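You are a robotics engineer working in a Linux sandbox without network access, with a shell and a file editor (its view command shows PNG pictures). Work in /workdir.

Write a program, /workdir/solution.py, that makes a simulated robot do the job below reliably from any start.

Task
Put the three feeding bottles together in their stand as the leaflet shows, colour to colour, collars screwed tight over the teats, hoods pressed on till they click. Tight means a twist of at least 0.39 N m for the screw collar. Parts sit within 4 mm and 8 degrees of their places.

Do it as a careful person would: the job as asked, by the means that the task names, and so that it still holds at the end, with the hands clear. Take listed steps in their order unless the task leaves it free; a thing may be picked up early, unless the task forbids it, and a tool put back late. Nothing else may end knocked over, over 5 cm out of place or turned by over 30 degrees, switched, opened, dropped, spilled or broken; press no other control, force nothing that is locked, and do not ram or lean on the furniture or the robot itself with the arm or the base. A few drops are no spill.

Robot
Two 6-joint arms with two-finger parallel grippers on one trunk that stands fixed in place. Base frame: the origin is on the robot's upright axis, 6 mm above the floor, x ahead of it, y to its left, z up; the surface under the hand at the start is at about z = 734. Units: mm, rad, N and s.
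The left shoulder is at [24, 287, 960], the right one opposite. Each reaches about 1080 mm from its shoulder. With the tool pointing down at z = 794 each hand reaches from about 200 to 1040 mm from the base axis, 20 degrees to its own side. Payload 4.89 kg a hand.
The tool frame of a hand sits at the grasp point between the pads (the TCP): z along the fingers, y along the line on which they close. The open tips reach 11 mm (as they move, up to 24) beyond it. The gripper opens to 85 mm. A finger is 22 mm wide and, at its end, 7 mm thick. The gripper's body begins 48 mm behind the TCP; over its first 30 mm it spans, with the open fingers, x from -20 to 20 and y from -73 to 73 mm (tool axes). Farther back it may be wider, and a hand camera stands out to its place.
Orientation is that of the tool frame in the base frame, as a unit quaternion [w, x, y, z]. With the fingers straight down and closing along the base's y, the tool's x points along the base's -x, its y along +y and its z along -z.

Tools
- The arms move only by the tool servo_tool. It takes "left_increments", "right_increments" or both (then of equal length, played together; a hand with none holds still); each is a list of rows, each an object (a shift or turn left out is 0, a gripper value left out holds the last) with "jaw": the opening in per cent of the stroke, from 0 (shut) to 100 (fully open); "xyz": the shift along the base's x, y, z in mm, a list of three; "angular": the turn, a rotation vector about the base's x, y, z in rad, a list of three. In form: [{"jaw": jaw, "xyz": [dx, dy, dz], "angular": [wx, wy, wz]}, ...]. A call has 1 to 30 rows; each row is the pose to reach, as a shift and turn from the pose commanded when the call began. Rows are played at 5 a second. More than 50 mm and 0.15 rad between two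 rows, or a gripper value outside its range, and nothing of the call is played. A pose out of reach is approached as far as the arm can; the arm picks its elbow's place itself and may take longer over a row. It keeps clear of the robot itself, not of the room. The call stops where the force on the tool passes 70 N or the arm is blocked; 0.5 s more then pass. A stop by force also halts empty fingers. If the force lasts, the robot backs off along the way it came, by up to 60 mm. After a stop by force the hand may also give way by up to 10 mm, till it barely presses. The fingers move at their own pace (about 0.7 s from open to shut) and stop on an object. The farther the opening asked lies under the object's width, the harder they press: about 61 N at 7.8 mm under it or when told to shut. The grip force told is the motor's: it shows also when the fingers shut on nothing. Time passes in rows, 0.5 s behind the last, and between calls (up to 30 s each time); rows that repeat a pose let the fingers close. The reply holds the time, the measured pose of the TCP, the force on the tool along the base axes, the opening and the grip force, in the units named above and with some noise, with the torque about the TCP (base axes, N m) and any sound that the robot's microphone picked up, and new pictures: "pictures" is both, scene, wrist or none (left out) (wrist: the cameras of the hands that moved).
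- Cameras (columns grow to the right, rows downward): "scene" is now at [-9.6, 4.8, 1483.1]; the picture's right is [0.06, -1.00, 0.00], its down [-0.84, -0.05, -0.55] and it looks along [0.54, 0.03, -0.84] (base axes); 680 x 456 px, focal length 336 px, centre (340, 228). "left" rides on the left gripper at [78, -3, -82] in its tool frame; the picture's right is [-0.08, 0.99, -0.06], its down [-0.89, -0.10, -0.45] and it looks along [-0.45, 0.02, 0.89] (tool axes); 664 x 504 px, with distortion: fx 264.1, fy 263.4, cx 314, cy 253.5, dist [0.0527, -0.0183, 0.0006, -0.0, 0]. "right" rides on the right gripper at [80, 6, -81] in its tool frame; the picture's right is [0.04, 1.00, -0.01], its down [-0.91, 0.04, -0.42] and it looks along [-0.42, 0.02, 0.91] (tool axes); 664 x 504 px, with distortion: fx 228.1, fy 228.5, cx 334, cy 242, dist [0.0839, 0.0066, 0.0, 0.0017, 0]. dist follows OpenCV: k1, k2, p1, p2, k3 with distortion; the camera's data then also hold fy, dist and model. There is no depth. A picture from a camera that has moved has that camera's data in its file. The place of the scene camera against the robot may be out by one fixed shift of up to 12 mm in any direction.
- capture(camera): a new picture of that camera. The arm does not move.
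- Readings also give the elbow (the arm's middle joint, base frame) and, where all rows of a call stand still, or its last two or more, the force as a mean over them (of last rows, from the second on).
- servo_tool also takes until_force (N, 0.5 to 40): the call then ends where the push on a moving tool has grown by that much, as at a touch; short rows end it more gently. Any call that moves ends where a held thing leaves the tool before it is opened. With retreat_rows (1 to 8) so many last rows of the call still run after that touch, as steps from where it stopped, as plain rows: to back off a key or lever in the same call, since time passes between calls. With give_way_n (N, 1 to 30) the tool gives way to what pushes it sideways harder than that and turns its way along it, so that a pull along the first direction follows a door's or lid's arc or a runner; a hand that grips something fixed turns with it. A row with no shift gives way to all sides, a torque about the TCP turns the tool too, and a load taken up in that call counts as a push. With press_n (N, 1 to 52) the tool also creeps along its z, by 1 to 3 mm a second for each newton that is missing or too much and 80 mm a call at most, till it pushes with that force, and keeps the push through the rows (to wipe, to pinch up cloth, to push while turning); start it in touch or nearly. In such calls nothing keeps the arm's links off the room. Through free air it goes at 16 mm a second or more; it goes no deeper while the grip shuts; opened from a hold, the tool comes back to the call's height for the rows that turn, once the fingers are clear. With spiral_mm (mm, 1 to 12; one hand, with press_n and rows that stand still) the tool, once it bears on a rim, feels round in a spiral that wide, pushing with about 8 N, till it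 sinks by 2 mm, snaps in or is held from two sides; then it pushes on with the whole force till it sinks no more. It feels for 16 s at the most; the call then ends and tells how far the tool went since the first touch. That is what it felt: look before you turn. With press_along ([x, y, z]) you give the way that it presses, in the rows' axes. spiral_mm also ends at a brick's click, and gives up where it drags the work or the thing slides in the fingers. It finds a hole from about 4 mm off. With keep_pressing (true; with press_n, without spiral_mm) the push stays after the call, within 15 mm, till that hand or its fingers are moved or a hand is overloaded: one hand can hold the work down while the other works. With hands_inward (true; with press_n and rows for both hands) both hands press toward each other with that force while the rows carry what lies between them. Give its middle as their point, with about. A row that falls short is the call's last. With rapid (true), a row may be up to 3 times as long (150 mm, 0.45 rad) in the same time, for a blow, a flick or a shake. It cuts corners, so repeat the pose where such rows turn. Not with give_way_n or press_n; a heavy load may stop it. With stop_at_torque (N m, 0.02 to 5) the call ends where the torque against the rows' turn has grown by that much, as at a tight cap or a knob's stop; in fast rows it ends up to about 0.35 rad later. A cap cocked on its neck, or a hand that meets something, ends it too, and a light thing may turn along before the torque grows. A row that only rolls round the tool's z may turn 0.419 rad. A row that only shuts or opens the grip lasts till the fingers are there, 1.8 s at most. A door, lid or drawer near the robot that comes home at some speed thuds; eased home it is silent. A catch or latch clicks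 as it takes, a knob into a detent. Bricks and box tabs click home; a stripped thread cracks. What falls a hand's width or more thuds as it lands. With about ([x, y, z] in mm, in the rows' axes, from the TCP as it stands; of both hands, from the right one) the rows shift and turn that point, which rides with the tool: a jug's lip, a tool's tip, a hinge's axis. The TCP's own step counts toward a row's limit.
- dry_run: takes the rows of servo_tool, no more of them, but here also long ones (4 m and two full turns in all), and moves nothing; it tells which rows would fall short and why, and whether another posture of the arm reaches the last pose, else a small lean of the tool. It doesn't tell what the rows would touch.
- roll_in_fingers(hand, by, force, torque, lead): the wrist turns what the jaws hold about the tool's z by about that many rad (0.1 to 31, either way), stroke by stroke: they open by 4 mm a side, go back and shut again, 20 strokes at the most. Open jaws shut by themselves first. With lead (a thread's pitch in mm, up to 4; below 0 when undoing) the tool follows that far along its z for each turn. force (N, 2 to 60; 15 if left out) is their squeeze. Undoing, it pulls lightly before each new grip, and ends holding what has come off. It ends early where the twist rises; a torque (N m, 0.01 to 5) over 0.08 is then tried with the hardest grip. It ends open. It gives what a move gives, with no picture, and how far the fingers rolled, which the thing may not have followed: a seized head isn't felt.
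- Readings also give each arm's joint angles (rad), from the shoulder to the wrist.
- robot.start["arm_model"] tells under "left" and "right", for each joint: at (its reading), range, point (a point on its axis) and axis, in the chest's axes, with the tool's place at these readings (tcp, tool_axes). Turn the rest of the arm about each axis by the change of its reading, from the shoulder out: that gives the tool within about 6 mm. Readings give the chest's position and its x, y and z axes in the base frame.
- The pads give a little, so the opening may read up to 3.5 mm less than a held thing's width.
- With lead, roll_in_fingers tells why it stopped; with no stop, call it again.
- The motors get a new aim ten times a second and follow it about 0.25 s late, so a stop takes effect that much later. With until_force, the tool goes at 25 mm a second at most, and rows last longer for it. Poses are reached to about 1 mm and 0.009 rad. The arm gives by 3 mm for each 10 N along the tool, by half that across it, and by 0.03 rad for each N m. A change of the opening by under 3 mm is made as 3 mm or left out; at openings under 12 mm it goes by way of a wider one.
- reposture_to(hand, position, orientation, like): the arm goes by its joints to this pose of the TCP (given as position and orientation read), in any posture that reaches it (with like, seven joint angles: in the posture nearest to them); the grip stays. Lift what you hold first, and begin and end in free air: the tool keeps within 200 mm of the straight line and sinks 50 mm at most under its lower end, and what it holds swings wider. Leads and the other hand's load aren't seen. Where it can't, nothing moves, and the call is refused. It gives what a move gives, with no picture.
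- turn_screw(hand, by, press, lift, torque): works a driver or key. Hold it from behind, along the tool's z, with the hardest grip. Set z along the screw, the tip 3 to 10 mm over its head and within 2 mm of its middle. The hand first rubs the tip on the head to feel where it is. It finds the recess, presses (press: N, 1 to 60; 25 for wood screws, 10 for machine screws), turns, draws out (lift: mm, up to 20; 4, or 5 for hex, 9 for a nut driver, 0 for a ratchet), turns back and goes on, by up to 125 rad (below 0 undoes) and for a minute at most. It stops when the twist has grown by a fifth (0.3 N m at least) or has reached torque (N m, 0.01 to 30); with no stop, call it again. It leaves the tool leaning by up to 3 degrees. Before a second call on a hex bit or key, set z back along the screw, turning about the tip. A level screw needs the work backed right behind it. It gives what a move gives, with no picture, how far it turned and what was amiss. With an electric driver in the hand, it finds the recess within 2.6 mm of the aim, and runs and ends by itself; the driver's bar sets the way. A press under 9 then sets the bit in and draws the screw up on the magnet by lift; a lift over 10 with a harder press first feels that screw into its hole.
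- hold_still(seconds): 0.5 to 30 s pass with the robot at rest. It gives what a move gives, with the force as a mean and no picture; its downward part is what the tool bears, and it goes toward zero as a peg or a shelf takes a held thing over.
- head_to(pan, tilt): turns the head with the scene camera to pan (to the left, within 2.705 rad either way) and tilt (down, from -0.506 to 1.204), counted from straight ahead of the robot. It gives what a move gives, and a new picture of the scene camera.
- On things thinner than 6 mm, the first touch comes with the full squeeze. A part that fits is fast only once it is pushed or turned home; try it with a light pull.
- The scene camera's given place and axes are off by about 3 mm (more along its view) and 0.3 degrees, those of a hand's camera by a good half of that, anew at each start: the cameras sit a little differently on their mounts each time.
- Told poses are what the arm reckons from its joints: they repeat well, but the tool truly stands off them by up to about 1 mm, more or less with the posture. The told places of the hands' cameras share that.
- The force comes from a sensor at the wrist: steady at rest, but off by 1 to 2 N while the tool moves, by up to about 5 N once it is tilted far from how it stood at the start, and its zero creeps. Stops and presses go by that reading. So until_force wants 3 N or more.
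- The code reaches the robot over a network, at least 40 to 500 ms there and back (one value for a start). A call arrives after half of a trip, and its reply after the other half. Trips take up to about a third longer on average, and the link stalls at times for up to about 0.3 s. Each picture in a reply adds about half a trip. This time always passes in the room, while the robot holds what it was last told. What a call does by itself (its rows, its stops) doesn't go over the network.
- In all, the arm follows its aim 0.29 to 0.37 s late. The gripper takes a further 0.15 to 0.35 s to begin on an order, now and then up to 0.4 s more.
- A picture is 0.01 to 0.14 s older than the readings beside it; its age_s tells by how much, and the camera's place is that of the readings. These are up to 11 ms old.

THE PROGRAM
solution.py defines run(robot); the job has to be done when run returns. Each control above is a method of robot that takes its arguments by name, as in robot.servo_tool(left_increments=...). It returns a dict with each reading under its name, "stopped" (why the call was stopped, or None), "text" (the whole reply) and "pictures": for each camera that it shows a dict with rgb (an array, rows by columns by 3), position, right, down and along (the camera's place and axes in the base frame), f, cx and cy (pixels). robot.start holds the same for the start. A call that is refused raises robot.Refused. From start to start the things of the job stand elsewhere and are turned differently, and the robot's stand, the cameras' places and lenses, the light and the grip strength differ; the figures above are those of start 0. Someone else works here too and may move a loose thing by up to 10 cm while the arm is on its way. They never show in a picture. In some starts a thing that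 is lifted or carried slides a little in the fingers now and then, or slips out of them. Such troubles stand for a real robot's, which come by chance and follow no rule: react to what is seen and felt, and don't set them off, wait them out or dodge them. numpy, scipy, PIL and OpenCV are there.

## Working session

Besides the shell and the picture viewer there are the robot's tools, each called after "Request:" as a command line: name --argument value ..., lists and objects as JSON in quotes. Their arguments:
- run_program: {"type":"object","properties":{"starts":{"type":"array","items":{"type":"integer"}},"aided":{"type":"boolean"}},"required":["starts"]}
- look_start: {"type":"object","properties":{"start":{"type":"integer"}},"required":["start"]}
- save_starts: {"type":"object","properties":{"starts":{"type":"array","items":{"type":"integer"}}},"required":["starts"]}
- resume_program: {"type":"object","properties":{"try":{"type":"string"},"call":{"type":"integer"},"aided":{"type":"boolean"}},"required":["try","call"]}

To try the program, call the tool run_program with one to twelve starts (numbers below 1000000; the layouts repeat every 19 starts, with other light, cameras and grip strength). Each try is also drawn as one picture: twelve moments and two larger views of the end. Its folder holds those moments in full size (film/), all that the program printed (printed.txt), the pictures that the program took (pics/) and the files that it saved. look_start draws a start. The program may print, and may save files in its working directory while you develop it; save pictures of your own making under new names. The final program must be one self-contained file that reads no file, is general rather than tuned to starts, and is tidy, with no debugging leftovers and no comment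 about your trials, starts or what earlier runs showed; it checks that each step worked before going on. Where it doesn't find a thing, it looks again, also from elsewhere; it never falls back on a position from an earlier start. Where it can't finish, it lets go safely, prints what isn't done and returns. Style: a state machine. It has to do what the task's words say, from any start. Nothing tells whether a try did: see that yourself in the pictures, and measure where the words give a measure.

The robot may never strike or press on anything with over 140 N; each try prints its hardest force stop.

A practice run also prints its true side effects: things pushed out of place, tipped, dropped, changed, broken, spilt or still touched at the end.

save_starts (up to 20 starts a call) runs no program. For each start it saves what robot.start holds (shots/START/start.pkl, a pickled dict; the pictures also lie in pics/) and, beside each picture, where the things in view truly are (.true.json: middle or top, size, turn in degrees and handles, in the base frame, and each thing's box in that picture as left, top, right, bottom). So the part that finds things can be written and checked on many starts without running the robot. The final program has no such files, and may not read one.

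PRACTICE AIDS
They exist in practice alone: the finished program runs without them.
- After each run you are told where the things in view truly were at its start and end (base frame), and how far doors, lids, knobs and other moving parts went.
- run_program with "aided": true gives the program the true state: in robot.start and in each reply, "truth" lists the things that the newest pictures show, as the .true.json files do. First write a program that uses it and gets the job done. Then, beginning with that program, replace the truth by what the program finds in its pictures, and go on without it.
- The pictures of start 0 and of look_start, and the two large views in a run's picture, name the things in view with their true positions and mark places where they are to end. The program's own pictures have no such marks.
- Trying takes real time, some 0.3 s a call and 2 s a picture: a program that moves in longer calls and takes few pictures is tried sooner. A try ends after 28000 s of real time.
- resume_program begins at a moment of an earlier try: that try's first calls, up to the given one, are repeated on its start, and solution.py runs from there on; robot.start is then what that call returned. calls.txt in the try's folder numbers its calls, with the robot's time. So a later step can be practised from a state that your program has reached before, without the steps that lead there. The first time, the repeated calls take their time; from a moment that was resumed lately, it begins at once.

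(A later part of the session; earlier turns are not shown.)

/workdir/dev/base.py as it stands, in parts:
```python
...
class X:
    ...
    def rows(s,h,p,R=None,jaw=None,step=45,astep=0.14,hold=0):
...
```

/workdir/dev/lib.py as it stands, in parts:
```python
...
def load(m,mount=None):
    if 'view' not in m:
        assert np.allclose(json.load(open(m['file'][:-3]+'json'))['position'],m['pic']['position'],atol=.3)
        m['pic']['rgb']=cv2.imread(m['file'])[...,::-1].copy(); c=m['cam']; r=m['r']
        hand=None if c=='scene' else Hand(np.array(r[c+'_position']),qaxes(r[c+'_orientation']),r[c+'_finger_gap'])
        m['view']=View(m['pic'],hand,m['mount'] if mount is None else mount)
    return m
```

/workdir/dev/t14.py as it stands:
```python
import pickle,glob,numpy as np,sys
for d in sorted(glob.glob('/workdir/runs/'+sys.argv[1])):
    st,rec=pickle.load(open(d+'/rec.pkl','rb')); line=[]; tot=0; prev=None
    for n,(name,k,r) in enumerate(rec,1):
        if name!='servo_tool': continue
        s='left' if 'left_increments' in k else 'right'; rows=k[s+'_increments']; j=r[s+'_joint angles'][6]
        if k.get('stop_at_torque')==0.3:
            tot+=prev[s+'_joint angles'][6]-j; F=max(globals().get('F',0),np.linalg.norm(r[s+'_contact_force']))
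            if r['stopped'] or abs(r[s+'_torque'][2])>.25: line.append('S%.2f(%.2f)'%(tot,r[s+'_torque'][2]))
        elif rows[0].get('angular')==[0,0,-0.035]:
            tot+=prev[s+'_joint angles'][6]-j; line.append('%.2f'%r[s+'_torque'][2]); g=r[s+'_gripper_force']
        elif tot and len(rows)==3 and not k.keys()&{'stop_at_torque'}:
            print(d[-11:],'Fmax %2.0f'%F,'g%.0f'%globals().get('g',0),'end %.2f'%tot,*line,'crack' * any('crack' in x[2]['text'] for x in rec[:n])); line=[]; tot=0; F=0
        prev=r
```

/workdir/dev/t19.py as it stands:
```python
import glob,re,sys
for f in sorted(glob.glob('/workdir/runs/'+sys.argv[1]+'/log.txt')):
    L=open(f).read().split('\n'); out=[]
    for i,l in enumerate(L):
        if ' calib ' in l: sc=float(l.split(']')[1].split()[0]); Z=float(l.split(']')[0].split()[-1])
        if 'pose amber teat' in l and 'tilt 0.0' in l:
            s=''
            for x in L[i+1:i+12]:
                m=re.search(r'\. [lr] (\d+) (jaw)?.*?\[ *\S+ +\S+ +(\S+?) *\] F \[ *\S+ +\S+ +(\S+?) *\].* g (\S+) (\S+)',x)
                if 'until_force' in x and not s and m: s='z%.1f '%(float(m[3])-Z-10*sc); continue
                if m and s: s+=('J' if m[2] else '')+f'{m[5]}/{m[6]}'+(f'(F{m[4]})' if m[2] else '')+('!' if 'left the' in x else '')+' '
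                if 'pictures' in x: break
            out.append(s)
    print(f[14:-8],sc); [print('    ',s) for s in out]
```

Request:
run_program --starts '[9,18,1,26]' --aided true

```text
start 9: the program ran to its end; ended at 2057 s after 853 calls; force stops 0; side effects: none; picture: runs/020_start9/film.png
truly, at the start (base frame, mm): bottle stand middle [628.0, 19.0, 759.0], turned -77.0 degrees; feeding bottle middle [682.0, 325.0, 793.0], turned 92.0 degrees; latex teat middle [510.0, 19.0, 769.0], turned 23.0 degrees; feeding bottle middle [522.0, 277.0, 793.0], turned 135.0 degrees; latex teat middle [441.0, 312.0, 769.0], turned -2.0 degrees; feeding bottle middle [489.0, 102.0, 793.0], turned 26.0 degrees; latex teat middle [700.0, 178.0, 769.0], turned 25.0 degrees; screw collar middle [633.0, -454.0, 757.0], turned 24.0 degrees; teat hood middle [623.0, -265.0, 768.0], turned 146.0 degrees; screw collar middle [694.0, -179.0, 757.0], turned 107.0 degrees; teat hood middle [506.0, -91.0, 768.0], turned 41.0 degrees; screw collar middle [822.0, -114.0, 757.0], turned -165.0 degrees; teat hood middle [528.0, -311.0, 768.0], turned 61.0 degrees
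truly, at the end (base frame, mm): bottle stand middle [628.0, 19.0, 759.0], turned -77.0 degrees; feeding bottle middle [613.0, 111.0, 800.0], turned 70.0 degrees; feeding bottle middle [632.0, 21.0, 800.0], turned 124.0 degrees; feeding bottle middle [654.0, -70.0, 800.0], turned 98.0 degrees; screw collar middle [613.0, 111.0, 849.0], turned 123.0 degrees; teat hood middle [613.0, 111.0, 878.0], turned -178.0 degrees; screw collar middle [632.0, 21.0, 849.0], turned -41.0 degrees; teat hood middle [632.0, 21.0, 878.0], turned 83.0 degrees; screw collar middle [654.0, -70.0, 849.0], turned -143.0 degrees; teat hood middle [654.0, -70.0, 878.0], turned 86.0 degrees
seat: a part slipped out of the fingers
seat: a part slipped out of the fingers
seat: a part slipped out of the fingers
seat: a part slipped out of the fingers
seat: a part slipped out of the fingers
Done.

start 18: the program ran to its end; ended at 1938 s after 846 calls; force stops 0; side effects: none; picture: runs/020_start18/film.png
truly, at the start (base frame, mm): bottle stand middle [440.0, -61.0, 745.0], turned -87.0 degrees; feeding bottle middle [561.0, 213.0, 780.0], turned -25.0 degrees; latex teat middle [436.0, -425.0, 755.0], turned 177.0 degrees; feeding bottle middle [558.0, -58.0, 780.0], turned 163.0 degrees; latex teat middle [364.0, 162.0, 755.0], turned -6.0 degrees; feeding bottle middle [428.0, 260.0, 780.0], turned -27.0 degrees; latex teat middle [648.0, -355.0, 755.0], turned -13.0 degrees; screw collar middle [586.0, -139.0, 742.0], turned -32.0 degrees; teat hood middle [641.0, 81.0, 754.0], turned -168.0 degrees; screw collar middle [344.0, -138.0, 742.0], turned 61.0 degrees; teat hood middle [505.0, 361.0, 754.0], turned 165.0 degrees; screw collar middle [314.0,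 -374.0, 742.0], turned -163.0 degrees; teat hood middle [582.0, -254.0, 754.0], turned -89.0 degrees; bottle leaflet middle [816.0, -4.0, 860.0], turned -96.0 degrees
truly, at the end (base frame, mm): bottle stand middle [442.0, -61.0, 745.0], turned -87.0 degrees; feeding bottle middle [442.0, 32.0, 786.0], turned -53.0 degrees; feeding bottle middle [445.0, -61.0, 786.0], turned 158.0 degrees; feeding bottle middle [452.0, -155.0, 786.0], turned -70.0 degrees; screw collar middle [442.0, 32.0, 836.0], turned 171.0 degrees; teat hood middle [442.0, 32.0, 866.0], turned 90.0 degrees; screw collar middle [445.0, -61.0, 836.0], turned -113.0 degrees; teat hood middle [445.0, -61.0, 866.0], turned 109.0 degrees; screw collar middle [452.0, -155.0, 836.0], turned 51.0 degrees; teat hood middle [452.0, -155.0, 866.0], turned -63.0 degrees
pick: a part slipped out of the fingers
seat: a part slipped out of the fingers
pick: a part slipped out of the fingers
seat: a part slipped out of the fingers
seat: a part slipped out of the fingers
seat: a part slipped out of the fingers
Done.

start 1: the program ran to its end; ended at 1743 s after 786 calls; force stops 0; side effects: none; picture: runs/020_start1/film.png
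truly, at the start (base frame, mm): bottle stand middle [446.0, 92.0, 760.0], turned 77.0 degrees; feeding bottle middle [389.0, 454.0, 794.0], turned 86.0 degrees; latex teat middle [609.0, 7.0, 770.0], turned -46.0 degrees; feeding bottle middle [648.0, 57.0, 794.0], turned 127.0 degrees; latex teat middle [331.0, 362.0, 770.0], turned 156.0 degrees; feeding bottle middle [503.0, 325.0, 794.0], turned -166.0 degrees; latex teat middle [458.0, -254.0, 770.0], turned -55.0 degrees; screw collar middle [646.0, -325.0, 758.0], turned 166.0 degrees; teat hood middle [699.0, 433.0, 770.0], turned -83.0 degrees; screw collar middle [553.0, -142.0, 758.0], turned 130.0 degrees; teat hood middle [330.0, 122.0, 770.0], turned -144.0 degrees; screw collar middle [339.0, -237.0, 758.0], turned 126.0 degrees; teat hood middle [448.0, -342.0, 770.0], turned -4.0 degrees; bottle leaflet middle [813.0, 118.0, 884.0], turned -84.0 degrees
truly, at the end (base frame, mm): bottle stand middle [447.0, 91.0, 760.0], turned 77.0 degrees; feeding bottle middle [420.0, 3.0, 801.0], turned 30.0 degrees; feeding bottle middle [442.0, 92.0, 801.0], turned 79.0 degrees; feeding bottle middle [464.0, 182.0, 801.0], turned -13.0 degrees; screw collar middle [420.0, 3.0, 849.0], turned -105.0 degrees; teat hood middle [420.0, 3.0, 879.0], turned -157.0 degrees; screw collar middle [442.0, 92.0, 849.0], turned 134.0 degrees; teat hood middle [442.0, 92.0, 879.0], turned -173.0 degrees; screw collar middle [464.0, 182.0, 849.0], turned -94.0 degrees; teat hood middle [464.0, 182.0, 879.0], turned 65.0 degrees
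seat: a part slipped out of the fingers
seat: a part slipped out of the fingers
seat: a part slipped out of the fingers
seat: a part slipped out of the fingers
Done.

start 26: the program ran to its end; ended at 1946 s after 859 calls; force stops 0; side effects: none; picture: runs/020_start26/film.png
truly, at the start (base frame, mm): bottle stand middle [446.0, 81.0, 758.0], turned -76.0 degrees; feeding bottle middle [557.0, 323.0, 793.0], turned -61.0 degrees; latex teat middle [486.0, 451.0, 768.0], turned 32.0 degrees; feeding bottle middle [598.0, 194.0, 793.0], turned -19.0 degrees; latex teat middle [329.0, -124.0, 768.0], turned -55.0 degrees; feeding bottle middle [574.0, 115.0, 793.0], turned -142.0 degrees; latex teat middle [288.0, 161.0, 768.0], turned 117.0 degrees; screw collar middle [462.0, -298.0, 755.0], turned -141.0 degrees; teat hood middle [398.0, -171.0, 768.0], turned 34.0 degrees; screw collar middle [577.0, -222.0, 755.0], turned -12.0 degrees; teat hood middle [332.0, 256.0, 768.0], turned -63.0 degrees; screw collar middle [283.0, -34.0, 755.0], turned -72.0 degrees; teat hood middle [336.0, -365.0, 768.0], turned -82.0 degrees; bottle leaflet middle [789.0, 51.0, 875.0], turned -87.0 degrees
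truly, at the end (base frame, mm): bottle stand middle [443.0, 81.0, 758.0], turned -77.0 degrees; feeding bottle middle [427.0, 175.0, 800.0], turned -67.0 degrees; feeding bottle middle [447.0, 83.0, 800.0], turned -89.0 degrees; feeding bottle middle [470.0, -9.0, 800.0], turned -142.0 degrees; latex teat middle [471.0, -10.0, 868.0], turned 127.0 degrees; screw collar middle [427.0, 175.0, 850.0], turned -140.0 degrees; teat hood middle [427.0, 175.0, 881.0], turned 73.0 degrees; screw collar middle [447.0, 83.0, 851.0], turned 59.0 degrees; teat hood middle [447.0, 83.0, 881.0], turned -140.0 degrees; screw collar middle [470.0, -9.0, 850.0], turned 91.0 degrees; teat hood middle [470.0, -9.0, 881.0], turned -9.0 degrees
seat: a part slipped out of the fingers
seat: a part slipped out of the fingers
seat: a part slipped out of the fingers
seat: a part slipped out of the fingers
seat: a part slipped out of the fingers
Done.
```

```bash
cd /workdir; python3 dev/t19.py '020_*'; python3 dev/t14.py '020_*' | cut -c1-90; grep -H "leant\|out of reach\|blocked" runs/020*/log.txt | cut -c1-250; grep -B4 SETBACK runs/020_start18/log.txt | cut -c1-170; grep -h "lowered" runs/020*/log.txt runs/018*/log.txt | sed 's/.*lowered//' | tr -d '[]' | awk '{d=sqrt($2*$2+$3*$3); if ($1!="True"||d>1.8||$4>1.5||$4<-3.5) print}'; grep -c spiral runs/020*/log.txt runs/018*/log.txt
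```

```text
020_start1 1.019
     z18.2 J32.8/2.7(F0.1) J25.2/66.1(F0.4) 25.2/66.1 25.2/66.4 25.2/65.6 25.2/67.0 J54.5/0.0(F-0.3) 
     z25.2 J33.6/0.0(F0.2) J18.3/21.7(F3.) 18.3/20.9 18.3/21.0 18.3/21.0 
     z22.4 J34.0/0.1(F-0.3) J18.3/22.8(F2.2) 18.3/22.3 18.3/21.8 18.3/22.4 
     z25.0 J34.0/0.0(F0.2) J18.1/24.8(F-0.4) 18.1/24.7 18.1/24.6 18.1/24.8 
020_start18 1.049
     z17.3 J35.1/1.0(F2.8) J26.0/29.7(F5.7) 26.0/30.3 26.0/29.2 26.0/30.0 26.0/30.1 J55.9/0.0(F2.2) 
     z24.9 J34.8/0.0(F1.1) J19.2/12.0(F4.2) 19.2/11.8 19.2/12.0 19.2/11.0 
     z22.5 J34.3/0.1(F0.2) J19.5/12.0(F2.2) 19.5/12.6 19.5/12.2 19.5/11.7 
     z23.0 J34.8/0.1(F0.4) J19.5/13.0(F3.1) 19.5/12.4 84.8/0.1 
     z23.6 J34.8/0.0(F-0.4) J19.2/12.1(F0.) 19.2/12.5 19.2/12.6 19.2/12.0 
020_start26 1.063
     z17.7 J35.5/1.9(F2.6) J26.4/63.6(F7.4) 26.4/64.1 26.4/64.2 26.4/64.5 26.4/64.3 J56.8/0.1(F1.7) 
     z24.9 J35.5/0.0(F2.) J19.6/17.7(F4.) 19.6/17.5 19.6/17.6 19.6/17.8 
     z22.6 J35.2/0.0(F1.1) J19.6/17.7(F1.2) 19.6/17.3 19.6/17.5 19.6/17.6 
     z22.8 J35.2/0.0(F0.8) J19.6/15.9(F2.4) 19.6/15.8 19.6/15.5 19.6/15.7 
     z23.0 J35.2/0.0(F1.7) J19.6/16.4(F3.) 19.6/16.7 19.6/15.4 19.6/15.8 
020_start9 1.026
     z18.5 J35.3/4.4(F0.4) J26.8/50.0(F2.9) 26.8/49.9 26.8/49.8 26.8/50.1 26.8/49.3 J55.6/0.2(F-0.1) 
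     z24.6 J33.7/0.0(F1.) J20.3/21.5(F2.4) 20.3/21.8 20.3/21.4 20.3/21.8 
     z22.7 J33.7/0.1(F0.1) J20.3/21.3(F2.) 20.3/21.0 20.3/21.0 20.3/21.3 
     z23.2 J34.4/0.0(F0.2) J20.9/23.4(F1.7) 20.9/23.1 20.9/23.0 20.9/22.7 
/020_start1 Fmax 12 g0 end 16.76 S16.76(0.06) 
/020_start1 Fmax  8 g0 end 16.68 S16.68(0.09) 
/020_start1 Fmax  6 g0 end -15.98 S-15.98(0.09) 
020_start18 Fmax  4 g0 end -15.26 S-15.26(-0.24) 
020_start18 Fmax 10 g0 end -16.04 S-16.04(-0.09) 
020_start18 Fmax  6 g0 end 16.03 S16.03(0.16) 
020_start26 Fmax  9 g0 end -12.74 S-12.74(0.07) 
020_start26 Fmax  6 g0 end -12.54 S-12.54(0.11) 
020_start26 Fmax  8 g0 end 13.17 S13.17(0.03) 
/020_start9 Fmax  5 g0 end -11.67 S-11.67(-0.03) 
/020_start9 Fmax  1 g0 end -0.01 S-0.01(0.31) 
/020_start9 Fmax  4 g0 end -12.04 S-12.04(-0.06) 
/020_start9 Fmax  9 g0 end 12.75 S12.75(0.08) 
78 t209 gripped pitch -13 42.9 [-19.7  -0.  104.2] [ 0.2  0.  -1. ]
78 t209 >> INJECT bottle 0 1 2 [-41.4 122.5  24. ]
79 t212    . l 2   [568.2 -11.2 861.4] F [ 1.1 -0.2  0. ] Tz 0.02 g 84.8 0.1 j7 -0.017
80 t213    . hold_still
80 t213 !! SETBACK a part slipped out of the fingers
--
222 t486 == SEAT teat pink right
222 t486 >> INJECT teat 1 2 12 [217.9 156.6  69.9]
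223 t488    . r 4   [ 602.9 -241.8  838.6] F [-0.5 -0.8  0.2] Tz 0.0 g 84.8 0.1 j7 -0.045
224 t489    . hold_still
224 t489 !! SETBACK a part slipped out of the fingers
--
307 t663 gripped pitch -13 56.4 [-3.1  0.  25.3] [ 0.2 -0.  -1. ]
307 t663 >> INJECT collar 0 1 2 [ 74.8 135.6  24.1]
308 t665    . r 2   [ 589.3 -128.9  780.2] F [-0.8  0.4  0. ] Tz 0.04 g 85.3 0.0 j7 -0.22
309 t666    . hold_still
309 t666 !! SETBACK a part slipped out of the fingers
--
380 t809    . r 4   [ 451.2 -151.7  928.5] F [-0.1  0.9  0.2] Tz 0.02 g 55.9 33.8 j7 -0.471
380 t809 >> INJECT collar 3 11 12 [ 89.    3.7 111.2]
381 t813    . r 12  {'until_force': 6.0} [ 451.4 -151.7  870.8] F [-0.7  0.5  0.9] Tz 0.04 g 85.3 0.0 j7 -0.471
382 t814    . hold_still
382 t814 !! SETBACK a part slipped out of the fingers
--
638 t1480    . r 2   [644.2  82.6 785.4] F [-0.7  0.3  0.8] Tz 0.03 g 55.1 34.7 j7 0.023
638 t1480 == SEAT hood pink right
639 t1482    . r 7   [553.5  68.4 898.3] F [-1.2 -0.3  1.5] Tz 0.03 g 1.3 2.2 j7 0.112 stopped in row 5 (right hand): the held thing left the tool; the commanded pose is 
640 t1483    . hold_still
640 t1483 !! SETBACK a part slipped out of the fingers
--
676 t1560    . r 3   [ 451.3 -154.6  927.6] F [-0.9  0.   0.8] Tz 0.02 g 55.1 34.4 j7 -0.145
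676 t1560 >> INJECT hood 3 3 9 [ 89.3   4.9 143.9]
677 t1562    . r 5  {'until_force': 6.0} [ 451.2 -154.5  904.9] F [-1.2 -0.8  1.2] Tz 0.03 g 85.3 0.0 j7 -0.145
678 t1563    . hold_still
678 t1563 !! SETBACK a part slipped out of the fingers
 True -1.9  0.5  0.  
 False -1.6 -3.1  7.9 
 True  0.5  2.3 -0.6 
 True -0.4 -1.3  3.5 
 True -0.5  0.5  2.7 
 True  2.3  0.7 -1.5 snap
 True -0.4 -2.2  0.5 
 True 0.7 2.4 1.4 
 True -0.8  2.   0.2 
 True  0.4 -0.5 -5.7 
 True  1.7 -2.1  0.6 
 True  1.8 -0.2 -2.2 snap
runs/020_start1/log.txt:0
runs/020_start18/log.txt:1
runs/020_start26/log.txt:2
runs/020_start9/log.txt:2
runs/018_start10/log.txt:0
runs/018_start13/log.txt:1
runs/018_start14/log.txt:1
runs/018_start17/log.txt:0
runs/018_start18/log.txt:3
runs/018_start57/log.txt:1
```

```bash
cd /workdir && cat dev/t14.py; grep -v '    \. ' runs/020_start9/log.txt | grep "HOLD\|TIGHTEN\|nip\|TWIST\|MAKE" | cut -c1-150; for p in "False.*7.9" "True.*-5.7" "True.* 3.5" "True.* 2.7\]"; do grep -H -B11 -A7 "lowered $p" runs/020*/log.txt runs/018*/log.txt | grep -v "pictures\| stand " | cut -c6-200; echo; done
```

```text
import pickle,glob,numpy as np,sys
for d in sorted(glob.glob('/workdir/runs/'+sys.argv[1])):
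    st,rec=pickle.load(open(d+'/rec.pkl','rb')); line=[]; tot=0; prev=None
    for n,(name,k,r) in enumerate(rec,1):
        if name!='servo_tool': continue
        s='left' if 'left_increments' in k else 'right'; rows=k[s+'_increments']; j=r[s+'_joint angles'][6]
        if k.get('stop_at_torque')==0.3:
            tot+=prev[s+'_joint angles'][6]-j; F=max(globals().get('F',0),np.linalg.norm(r[s+'_contact_force']))
            if r['stopped'] or abs(r[s+'_torque'][2])>.25: line.append('S%.2f(%.2f)'%(tot,r[s+'_torque'][2]))
        elif rows[0].get('angular')==[0,0,-0.035]:
            tot+=prev[s+'_joint angles'][6]-j; line.append('%.2f'%r[s+'_torque'][2]); g=r[s+'_gripper_force']
        elif tot and len(rows)==3 and not k.keys()&{'stop_at_torque'}:
            print(d[-11:],'Fmax %2.0f'%F,'g%.0f'%globals().get('g',0),'end %.2f'%tot,*line,'crack' * any('crack' in x[2]['text'] for x in rec[:n])); line=[]; tot=0; F=0
        prev=r
465 t1126 == HOLD tighten pink right
477 t1153 == TIGHTEN tighten pink right
538 t1304 nip 0.00 [([612.0, 110.0], 59.0), ([634.0, 20.0], 164.0), ([652.0, -70.0], 131.0)]
557 t1336 nip 0.69 [([611.0, 110.0], 52.0), ([634.0, 20.0], 164.0), ([652.0, -70.0], 131.0)]
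558 t1338 TWIST 0.69
566 t1353 == HOLD tighten blue right
566 t1353 == MAKE_ROOM tighten blue right
580 t1389 == HOLD tighten blue right
588 t1411 == TIGHTEN tighten blue right
631 t1537 nip 0.92 [([612.0, 111.0], 52.0), ([633.0, 21.0], 195.0), ([652.0, -70.0], 131.0)]
632 t1538 TWIST 0.92
640 t1553 == HOLD tighten green right
648 t1578 == TIGHTEN tighten green right
695 t1718 nip 1.04 [([612.0, 110.0], 53.0), ([633.0, 20.0], 195.0), ([654.0, -69.0], 118.0)]
696 t1719 TWIST 1.04
020_start9/log.txt-342 t821    . l 7   [ 704.1 -101.   935.3] F [-0.3  0.  -0.3] Tz 0.03 g 54.7 53.0 j7 -0.04
020_start9/log.txt-343 t822 locate amber teat [652.3 -70.6 866.3] tilt 0.0 ERR [-0.7  0.4  0.3] truetilt 0 shift [-1.1 -0.8  0. ] 1.0
020_start9/log.txt-343 t822 inhand (array([ 1. , -0.1,  2.4]), 'pitch 0.9', 'ERR [-0.4  0.5  0.8] truetilt 0', '0.96')
020_start9/log.txt-344 t825    . l 4   [653.9 -72.4 940.8] F [0.4 0.5 0.1] Tz 0.02 g 54.7 53.3 j7 -0.042
020_start9/log.txt-345 t828    . l 12  {'until_force': 6.0} [654.1 -72.9 883.7] F [-0.2  0.6  0.4] Tz 0.03 g 54.7 53.5 j7 -0.042
020_start9/log.txt-346 t829 slid False 0.78 ERR [-0.1 -0.3  0.7] truetilt 1
020_start9/log.txt-347 t831    . l 13  {'until_force': 4.0} [653.9 -73.9 876.5] F [-0.4  0.3  0.2] Tz 0.04 g 54.7 52.9 j7 -0.04 TOUCH
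020_start9/log.txt-348 t849    . l 3  {'press_n': 9, 'spiral_mm': 3} [651.9 -74.4 876.9] F [2.7 2.6 9.7] Tz -0.04 g 54.7 53.3 j7 -0.012 the left tool went since the first touch: [-2.1, -0.4, 0.4]
020_start9/log.txt:348 t849 lowered False [-1.6 -3.1  7.9] 
020_start9/log.txt-349 t850    . l 3   [650.  -74.9 911.9] F [-0.2  0.6 -0.7] Tz 0.02 g 54.7 53.0 j7 -0.037
020_start9/log.txt-350 t852    . l 3   [ 702.2 -102.4  936.7] F [-0.8  0.7  0.2] Tz 0.01 g 54.7 53.4 j7 -0.037
020_start9/log.txt-351 t853 locate amber teat [652.5 -69.7 866.3] tilt 0.0 ERR [-0.5  0.3  0.3] truetilt 0 shift [-1.1  0.1  0. ] 1.0
020_start9/log.txt-351 t853 inhand (array([-0.3,  0.2, -0.1]), 'pitch 1.6', 'ERR [ 0.1 -0.2  0.5] truetilt 1', '0.98')
020_start9/log.txt-352 t855    . l 4   [653.2 -69.9 941.4] F [0.1 0.4 0. ] Tz 0.03 g 54.7 53.7 j7 -0.044

018_start18/log.txt-482 t1195    . l 14   [ 489.  -100.   940.5] F [ 0.2  0.5 -0.3] Tz 0.04 g 54.9 34.5 j7 -0.04
018_start18/log.txt-483 t1196 locate blue collar [444.8 -58.  837.2] tilt 0.0 ERR [-0.2  0.   1.2] truetilt 0 shift [-1.8  1.9  0. ] 0.97
018_start18/log.txt-483 t1196 inhand (array([ 0.7, -0.1, -1.4]), 'pitch 0.3', 'ERR [-0.3  0.1  3.3] truetilt 0', '0.70')
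018_start18/log.txt-484 t1198    . l 4   [445.2 -57.9 926.4] F [ 0.2 -0.1 -0.5] Tz 0.04 g 54.9 34.8 j7 -0.049
018_start18/log.txt-485 t1200    . l 9  {'until_force': 6.0} [444.9 -58.2 885.4] F [0.8 0.1 0.2] Tz 0.04 g 54.9 34.5 j7 -0.047
018_start18/log.txt-486 t1201 slid False 0.51 ERR [-0.5  0.1  2.6] truetilt 0
018_start18/log.txt-487 t1205    . l 13  {'until_force': 4.0} [445.2 -58.4 866.2] F [ 0.2 -0.2  1. ] Tz 0.03 g 54.1 32.5 j7 -0.047 TOUCH
018_start18/log.txt-488 t1207    . l 6  {'press_n': 25} [445.7 -58.7 865.1] F [-1.7  1.7 24.3] Tz 0.04 g 54.1 32.9 j7 -0.047
018_start18/log.txt:488 t1207 lowered True [ 0.4 -0.5 -5.7] 
018_start18/log.txt-489 t1208    . l 1   [445.7 -58.4 865.4] F [-0.2 -0.7  8.7] Tz 0.04 g 54.1 32.2 j7 -0.049
018_start18/log.txt-490 t1209    . l 1 jaw  [445.6 -58.4 865.6] F [ 0.5 -0.7 -0.3] Tz 0.04 g 69.2 0.0 j7 -0.049
018_start18/log.txt-491 t1211    . l 3   [444.9 -57.5 895.3] F [ 0.5 -0.2 -0.1] Tz 0.02 g 69.2 0.0 j7 -0.051
018_start18/log.txt-492 t1212    . l 4   [488.  -96.2 952.9] F [0.4 0.6 0.4] Tz 0.04 g 69.2 0.0 j7 -0.044
018_start18/log.txt-493 t1213 locate blue hood [445.3 -58.4 869. ] tilt 0.0 ERR [ 0.3 -0.4  1. ] truetilt 0 shift [ 0.4 -0.4  0. ] 0.9

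018_start14/log.txt-86 t220 == SEAT bottle green left
018_start14/log.txt-87 t223    . l 8   [498.3 -38.7 966.3] F [ 0.1 -0.1 -0.2] Tz 0.0 g 39.9 62.7 j7 -0.473
018_start14/log.txt-88 t224 inhand (array([0.6, 0.4, 9.1]), 'pitch -0.5', 'ERR [0.2 1.5 2.4] truetilt 1', '0.93')
018_start14/log.txt-89 t227    . l 5   [470.4  11.  923.6] F [-0.3  0.6  0.3] Tz 0.0 g 39.9 62.8 j7 -0.515
018_start14/log.txt-90 t229    . l 7  {'until_force': 6.0} [470.3  10.9 890.3] F [-0.3  0.2 -0.5] Tz 0.01 g 39.9 62.4 j7 -0.515
018_start14/log.txt-91 t230 slid False 0.93 ERR [-0.   1.5  2.8] truetilt 1
018_start14/log.txt-92 t235    . l 21  {'until_force': 4.0} [470.8  11.  862.8] F [0.  0.2 0.2] Tz 0.01 g 39.9 62.9 j7 -0.517 TOUCH
018_start14/log.txt-93 t252    . l 3  {'press_n': 9, 'spiral_mm': 3} [470.    9.9 863.1] F [2.1 2.3 6. ] Tz 0.01 g 39.9 62.4 j7 -0.508 the left tool went since the first touch: [-0.9, -1.1, 0.1]
018_start14/log.txt:93 t252 lowered True [-0.4 -1.3  3.5] 
018_start14/log.txt-94 t254    . l 1   [468.9   9.8 863.1] F [1.4 0.  2.3] Tz 0.03 g 39.9 62.0 j7 -0.518
018_start14/log.txt-95 t255    . l 1 jaw  [468.3   9.7 861.8] F [-0.1 -0.2 -0.1] Tz 0.0 g 68.0 0.2 j7 -0.52
018_start14/log.txt-96 t257    . l 3   [468.    9.4 900. ] F [ 0.  -0.1 -0.7] Tz 0.0 g 68.0 0.0 j7 -0.522
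018_start14/log.txt-97 t258    . l 3   [497.4 -38.7 905.1] F [-0.1  0.7  0.2] Tz 0.0 g 68.0 0.2 j7 -0.476
018_start14/log.txt-98 t260 locate green bottle [470.4  11.8 798. ] tilt 0.0 ERR [ 0.4  0.8 -0. ] truetilt 0 shift [ 0.2 -0.7  0. ] 0.89

018_start17/log.txt-385 t860 == SEAT collar pink right
018_start17/log.txt-386 t864    . r 13   [541.9 -51.6 934.1] F [0.5 0.2 0. ] Tz -0.01 g 55.2 53.6 j7 -0.171
018_start17/log.txt-387 t865 locate amber teat [494.5 -83.9 865.4] tilt 0.0 ERR [ 0.5  0.1 -0.6] truetilt 0 shift [-0.3  0.1  0. ] 1.0
018_start17/log.txt-387 t865 inhand (array([-0.2,  0.3,  0.6]), 'pitch -0.1', 'ERR [ 0.2  0.5 -0.7] truetilt 0', '0.86')
018_start17/log.txt-388 t867    . r 4   [493.8 -83.9 938. ] F [ 0.4 -0.2 -0.3] Tz 0.0 g 55.2 53.4 j7 -0.185
018_start17/log.txt-389 t870    . r 12  {'until_force': 6.0} [493.7 -83.5 881.6] F [0.5 0.4 0.1] Tz 0.0 g 55.2 53.8 j7 -0.183
018_start17/log.txt-390 t871 slid False 0.8 ERR [-0.2  0.8 -0.4] truetilt 0
018_start17/log.txt-391 t873    . r 13  {'until_force': 4.0} [494.  -83.7 869.3] F [ 0.1  0.5 -1. ] Tz 0.01 g 55.2 53.8 j7 -0.182 TOUCH
018_start17/log.txt:391 t873 lowered True [-0.5  0.5  2.7] 
018_start17/log.txt-392 t875    . r 1 jaw  [493.9 -83.7 869.5] F [ 0.4  0.2 -0.2] Tz 0.01 g 69.2 0.2 j7 -0.182
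018_start17/log.txt-393 t876    . r 3   [492.8 -83.8 909.8] F [ 0.4  0.6 -0.2] Tz -0.02 g 69.2 0.1 j7 -0.187
018_start17/log.txt-394 t878    . r 3   [541.9 -50.5 927.5] F [ 0.   0.5 -0.6] Tz 0.01 g 69.2 0.0 j7 -0.168
018_start17/log.txt-395 t878 locate pink collar [494.5 -84.  854.7] tilt 0.0 ERR [ 0.5  0.  -1.3] truetilt 0 shift [ 0.  -0.1  0. ] 0.97
018_start17/log.txt-395 t878 == PICK collar green right
```

```bash
cd /workdir && cat > dev/t14.py <<'P'
import pickle,glob,numpy as np,sys
for d in sorted(sum([glob.glob('/workdir/runs/'+a) for a in sys.argv[1:]],[])):
    try: st,rec=pickle.load(open(d+'/rec.pkl','rb'))
    except: continue
    line=[]; tot=0; prev=None; F=0
    for n,(name,k,r) in enumerate(rec,1):
        if name!='servo_tool': continue
        s='left' if 'left_increments' in k else 'right'; o='right' if s=='left' else 'left'; rows=k[s+'_increments']; j=r[s+'_joint angles'][6]
        if k.get('stop_at_torque')==0.3:
            tot+=abs(prev[s+'_joint angles'][6]-j); F=max(F,np.linalg.norm(r[s+'_contact_force'])); g=(r[s+'_gripper_force'],r[o+'_gripper_force'])
            if r['stopped'] or abs(r[s+'_torque'][2])>.25: line.append('S%.1f(%.2f)'%(tot,r[s+'_torque'][2]))
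        elif rows[0].get('angular')==[0,0,-0.025]: line.append('%.0f'%(100*r[s+'_torque'][2]))
        elif tot and rows==[{'xyz':[0,0,0]}]*3: line.append('=%.0f'%(100*r[s+'_torque'][2]))
        elif tot and len(rows)==3 and not k.keys()&{'stop_at_torque'}:
            print(d[-11:],'F%2.0f'%F,'g%.0f/%.0f'%g,*line,'crack' * any('crack' in x[2]['text'] for x in rec[:n])); line=[]; tot=0; F=0
        prev=r
P
python3 dev/t14.py '01[78]_*' '020_*'
```

```text
017_start12 F 6 g57/58 S14.7(-0.48) -26 21 107 =105 
017_start12 F12 g57/58 S14.4(-0.13) 38 91 =49 85 =67 
017_start12 F 4 g58/56 S14.6(-0.51) -25 65 =38 98 =25 53 125 =110 
/017_start6 F 6 g41/40 S13.9(-0.01) 29 57 110 =65 
/017_start6 F20 g42/41 S13.7(0.05) -5 -5 -7 6 -4 -5 -9 -6 -4 3 -7 7 11 -3 S13.8(0.08) 40 57 110 =71 
/017_start6 F 7 g41/40 S14.4(0.34) -38 27 58 97 =105 
/017_start9 F 8 g52/53 S12.6(-0.08) 35 -19 72 =30 61 =93 
018_start10 F10 g34/34 S12.0(0.44) 48 99 =26 77 =64 
018_start10 F15 g33/33 S11.6(-0.10) -4 8 5 -1 33 87 =72 
018_start10 F 7 g33/33 S11.6(-0.25) -15 38 64 =86 
018_start13 F 5 g93/92 S12.0(0.24) -9 52 79 =114 
018_start13 F 4 g93/92 S11.6(-0.25) 7 30 83 =114 
018_start13 F 5 g94/92 S11.5(-0.71) 3 54 65 =87 
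018_start14 F10 g66/64 S15.7(-0.10) 59 108 =97 
018_start14 F18 g65/65 S15.7(0.14) 16 12 50 74 =27 129 =36 106 =90 
018_start14 F 4 g65/65 S15.6(0.00) 40 62 114 =77 
018_start17 F 8 g53/53 S16.0(-0.05) 4 10 1 -3 -2 5 8 79 =77 
018_start17 F14 g53/53 S16.0(-0.12) 46 58 89 =85 
018_start17 F 4 g54/53 S16.7(0.15) 59 =34 89 =73 
018_start18 F 4 g34/34 S15.1(-0.46) -24 38 62 =70 
018_start18 F 4 g34/34 S15.9(0.21) 67 =13 88 =85 
018_start18 F 7 g34/34 S15.3(0.02) 61 92 =57 
018_start57 F 5 g64/63 S14.2(-0.27) 8 51 107 =79 
018_start57 F 6 g63/63 S14.2(-0.24) 23 52 81 =78 
018_start57 F 7 g65/63 S14.3(-0.72) -41 -8 98 =60 
/020_start1 F12 g79/73 S16.8(0.06) 44 76 =74 
/020_start1 F 8 g77/77 S16.7(0.09) 17 62 =82 
/020_start1 F 6 g76/77 S16.0(0.09) 46 60 115 =104 
020_start18 F 4 g34/35 S15.3(-0.24) 8 24 67 =45 57 67 =62 
020_start18 F10 g34/34 S16.0(-0.09) 43 61 85 =82 
020_start18 F 6 g35/35 S16.0(0.16) 26 98 =95 
020_start26 F 9 g64/63 S12.7(0.07) 63 =64 
020_start26 F 6 g63/61 S12.5(0.11) 8 70 =73 
020_start26 F 8 g64/65 S13.2(0.03) 64 =48 101 =89 
/020_start9 F 5 g53/53 S11.7(-0.03) 62 =15 10 -8 15 -11 13 15 -14 -5 23 9 19 1 -4 S11.7(0.31) 12 99 =23 -17 20 70 =-4 -29 82 =35 89 =39 78 =65 
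/020_start9 F 4 g53/52 S12.0(-0.06) 35 20 52 127 =92 
/020_start9 F 9 g53/52 S12.7(0.08) 72 =30 46 103 =123 
```

```bash
cd /workdir && ls && wc -l src/* && cat dev/build.sh
```

```text
dev
keep
pics
runs
shots
solution.py
src
start0
   91 src/00_head.py
  114 src/10_hand.py
  195 src/20_view.py
  122 src/25_stand.py
   38 src/27_leaflet.py
   70 src/30_shape.py
  207 src/35_part.py
  133 src/40_arm.py
  124 src/45_grasp.py
  184 src/50_bench.py
  516 src/60_job.py
 1794 total
#!/bin/bash
# build.sh [dev|inject|final]
cd /workdir; python3 - <<'P'
import glob
open('dev/sol.py','w').write('\n\n\n'.join(open(f).read().strip('\n') for f in sorted(glob.glob('src/*.py')))+'\n')
P
case "$1" in
 dev) cat dev/sol.py dev/footer.py > solution.py;;
 inject) cat dev/sol.py dev/footer.py dev/inject.py > solution.py;;
 final) cp dev/sol.py solution.py;;
esac
python3 -m py_compile dev/sol.py; awk 'length>120{print "LONG",FILENAME,FNR}' src/*.py
```

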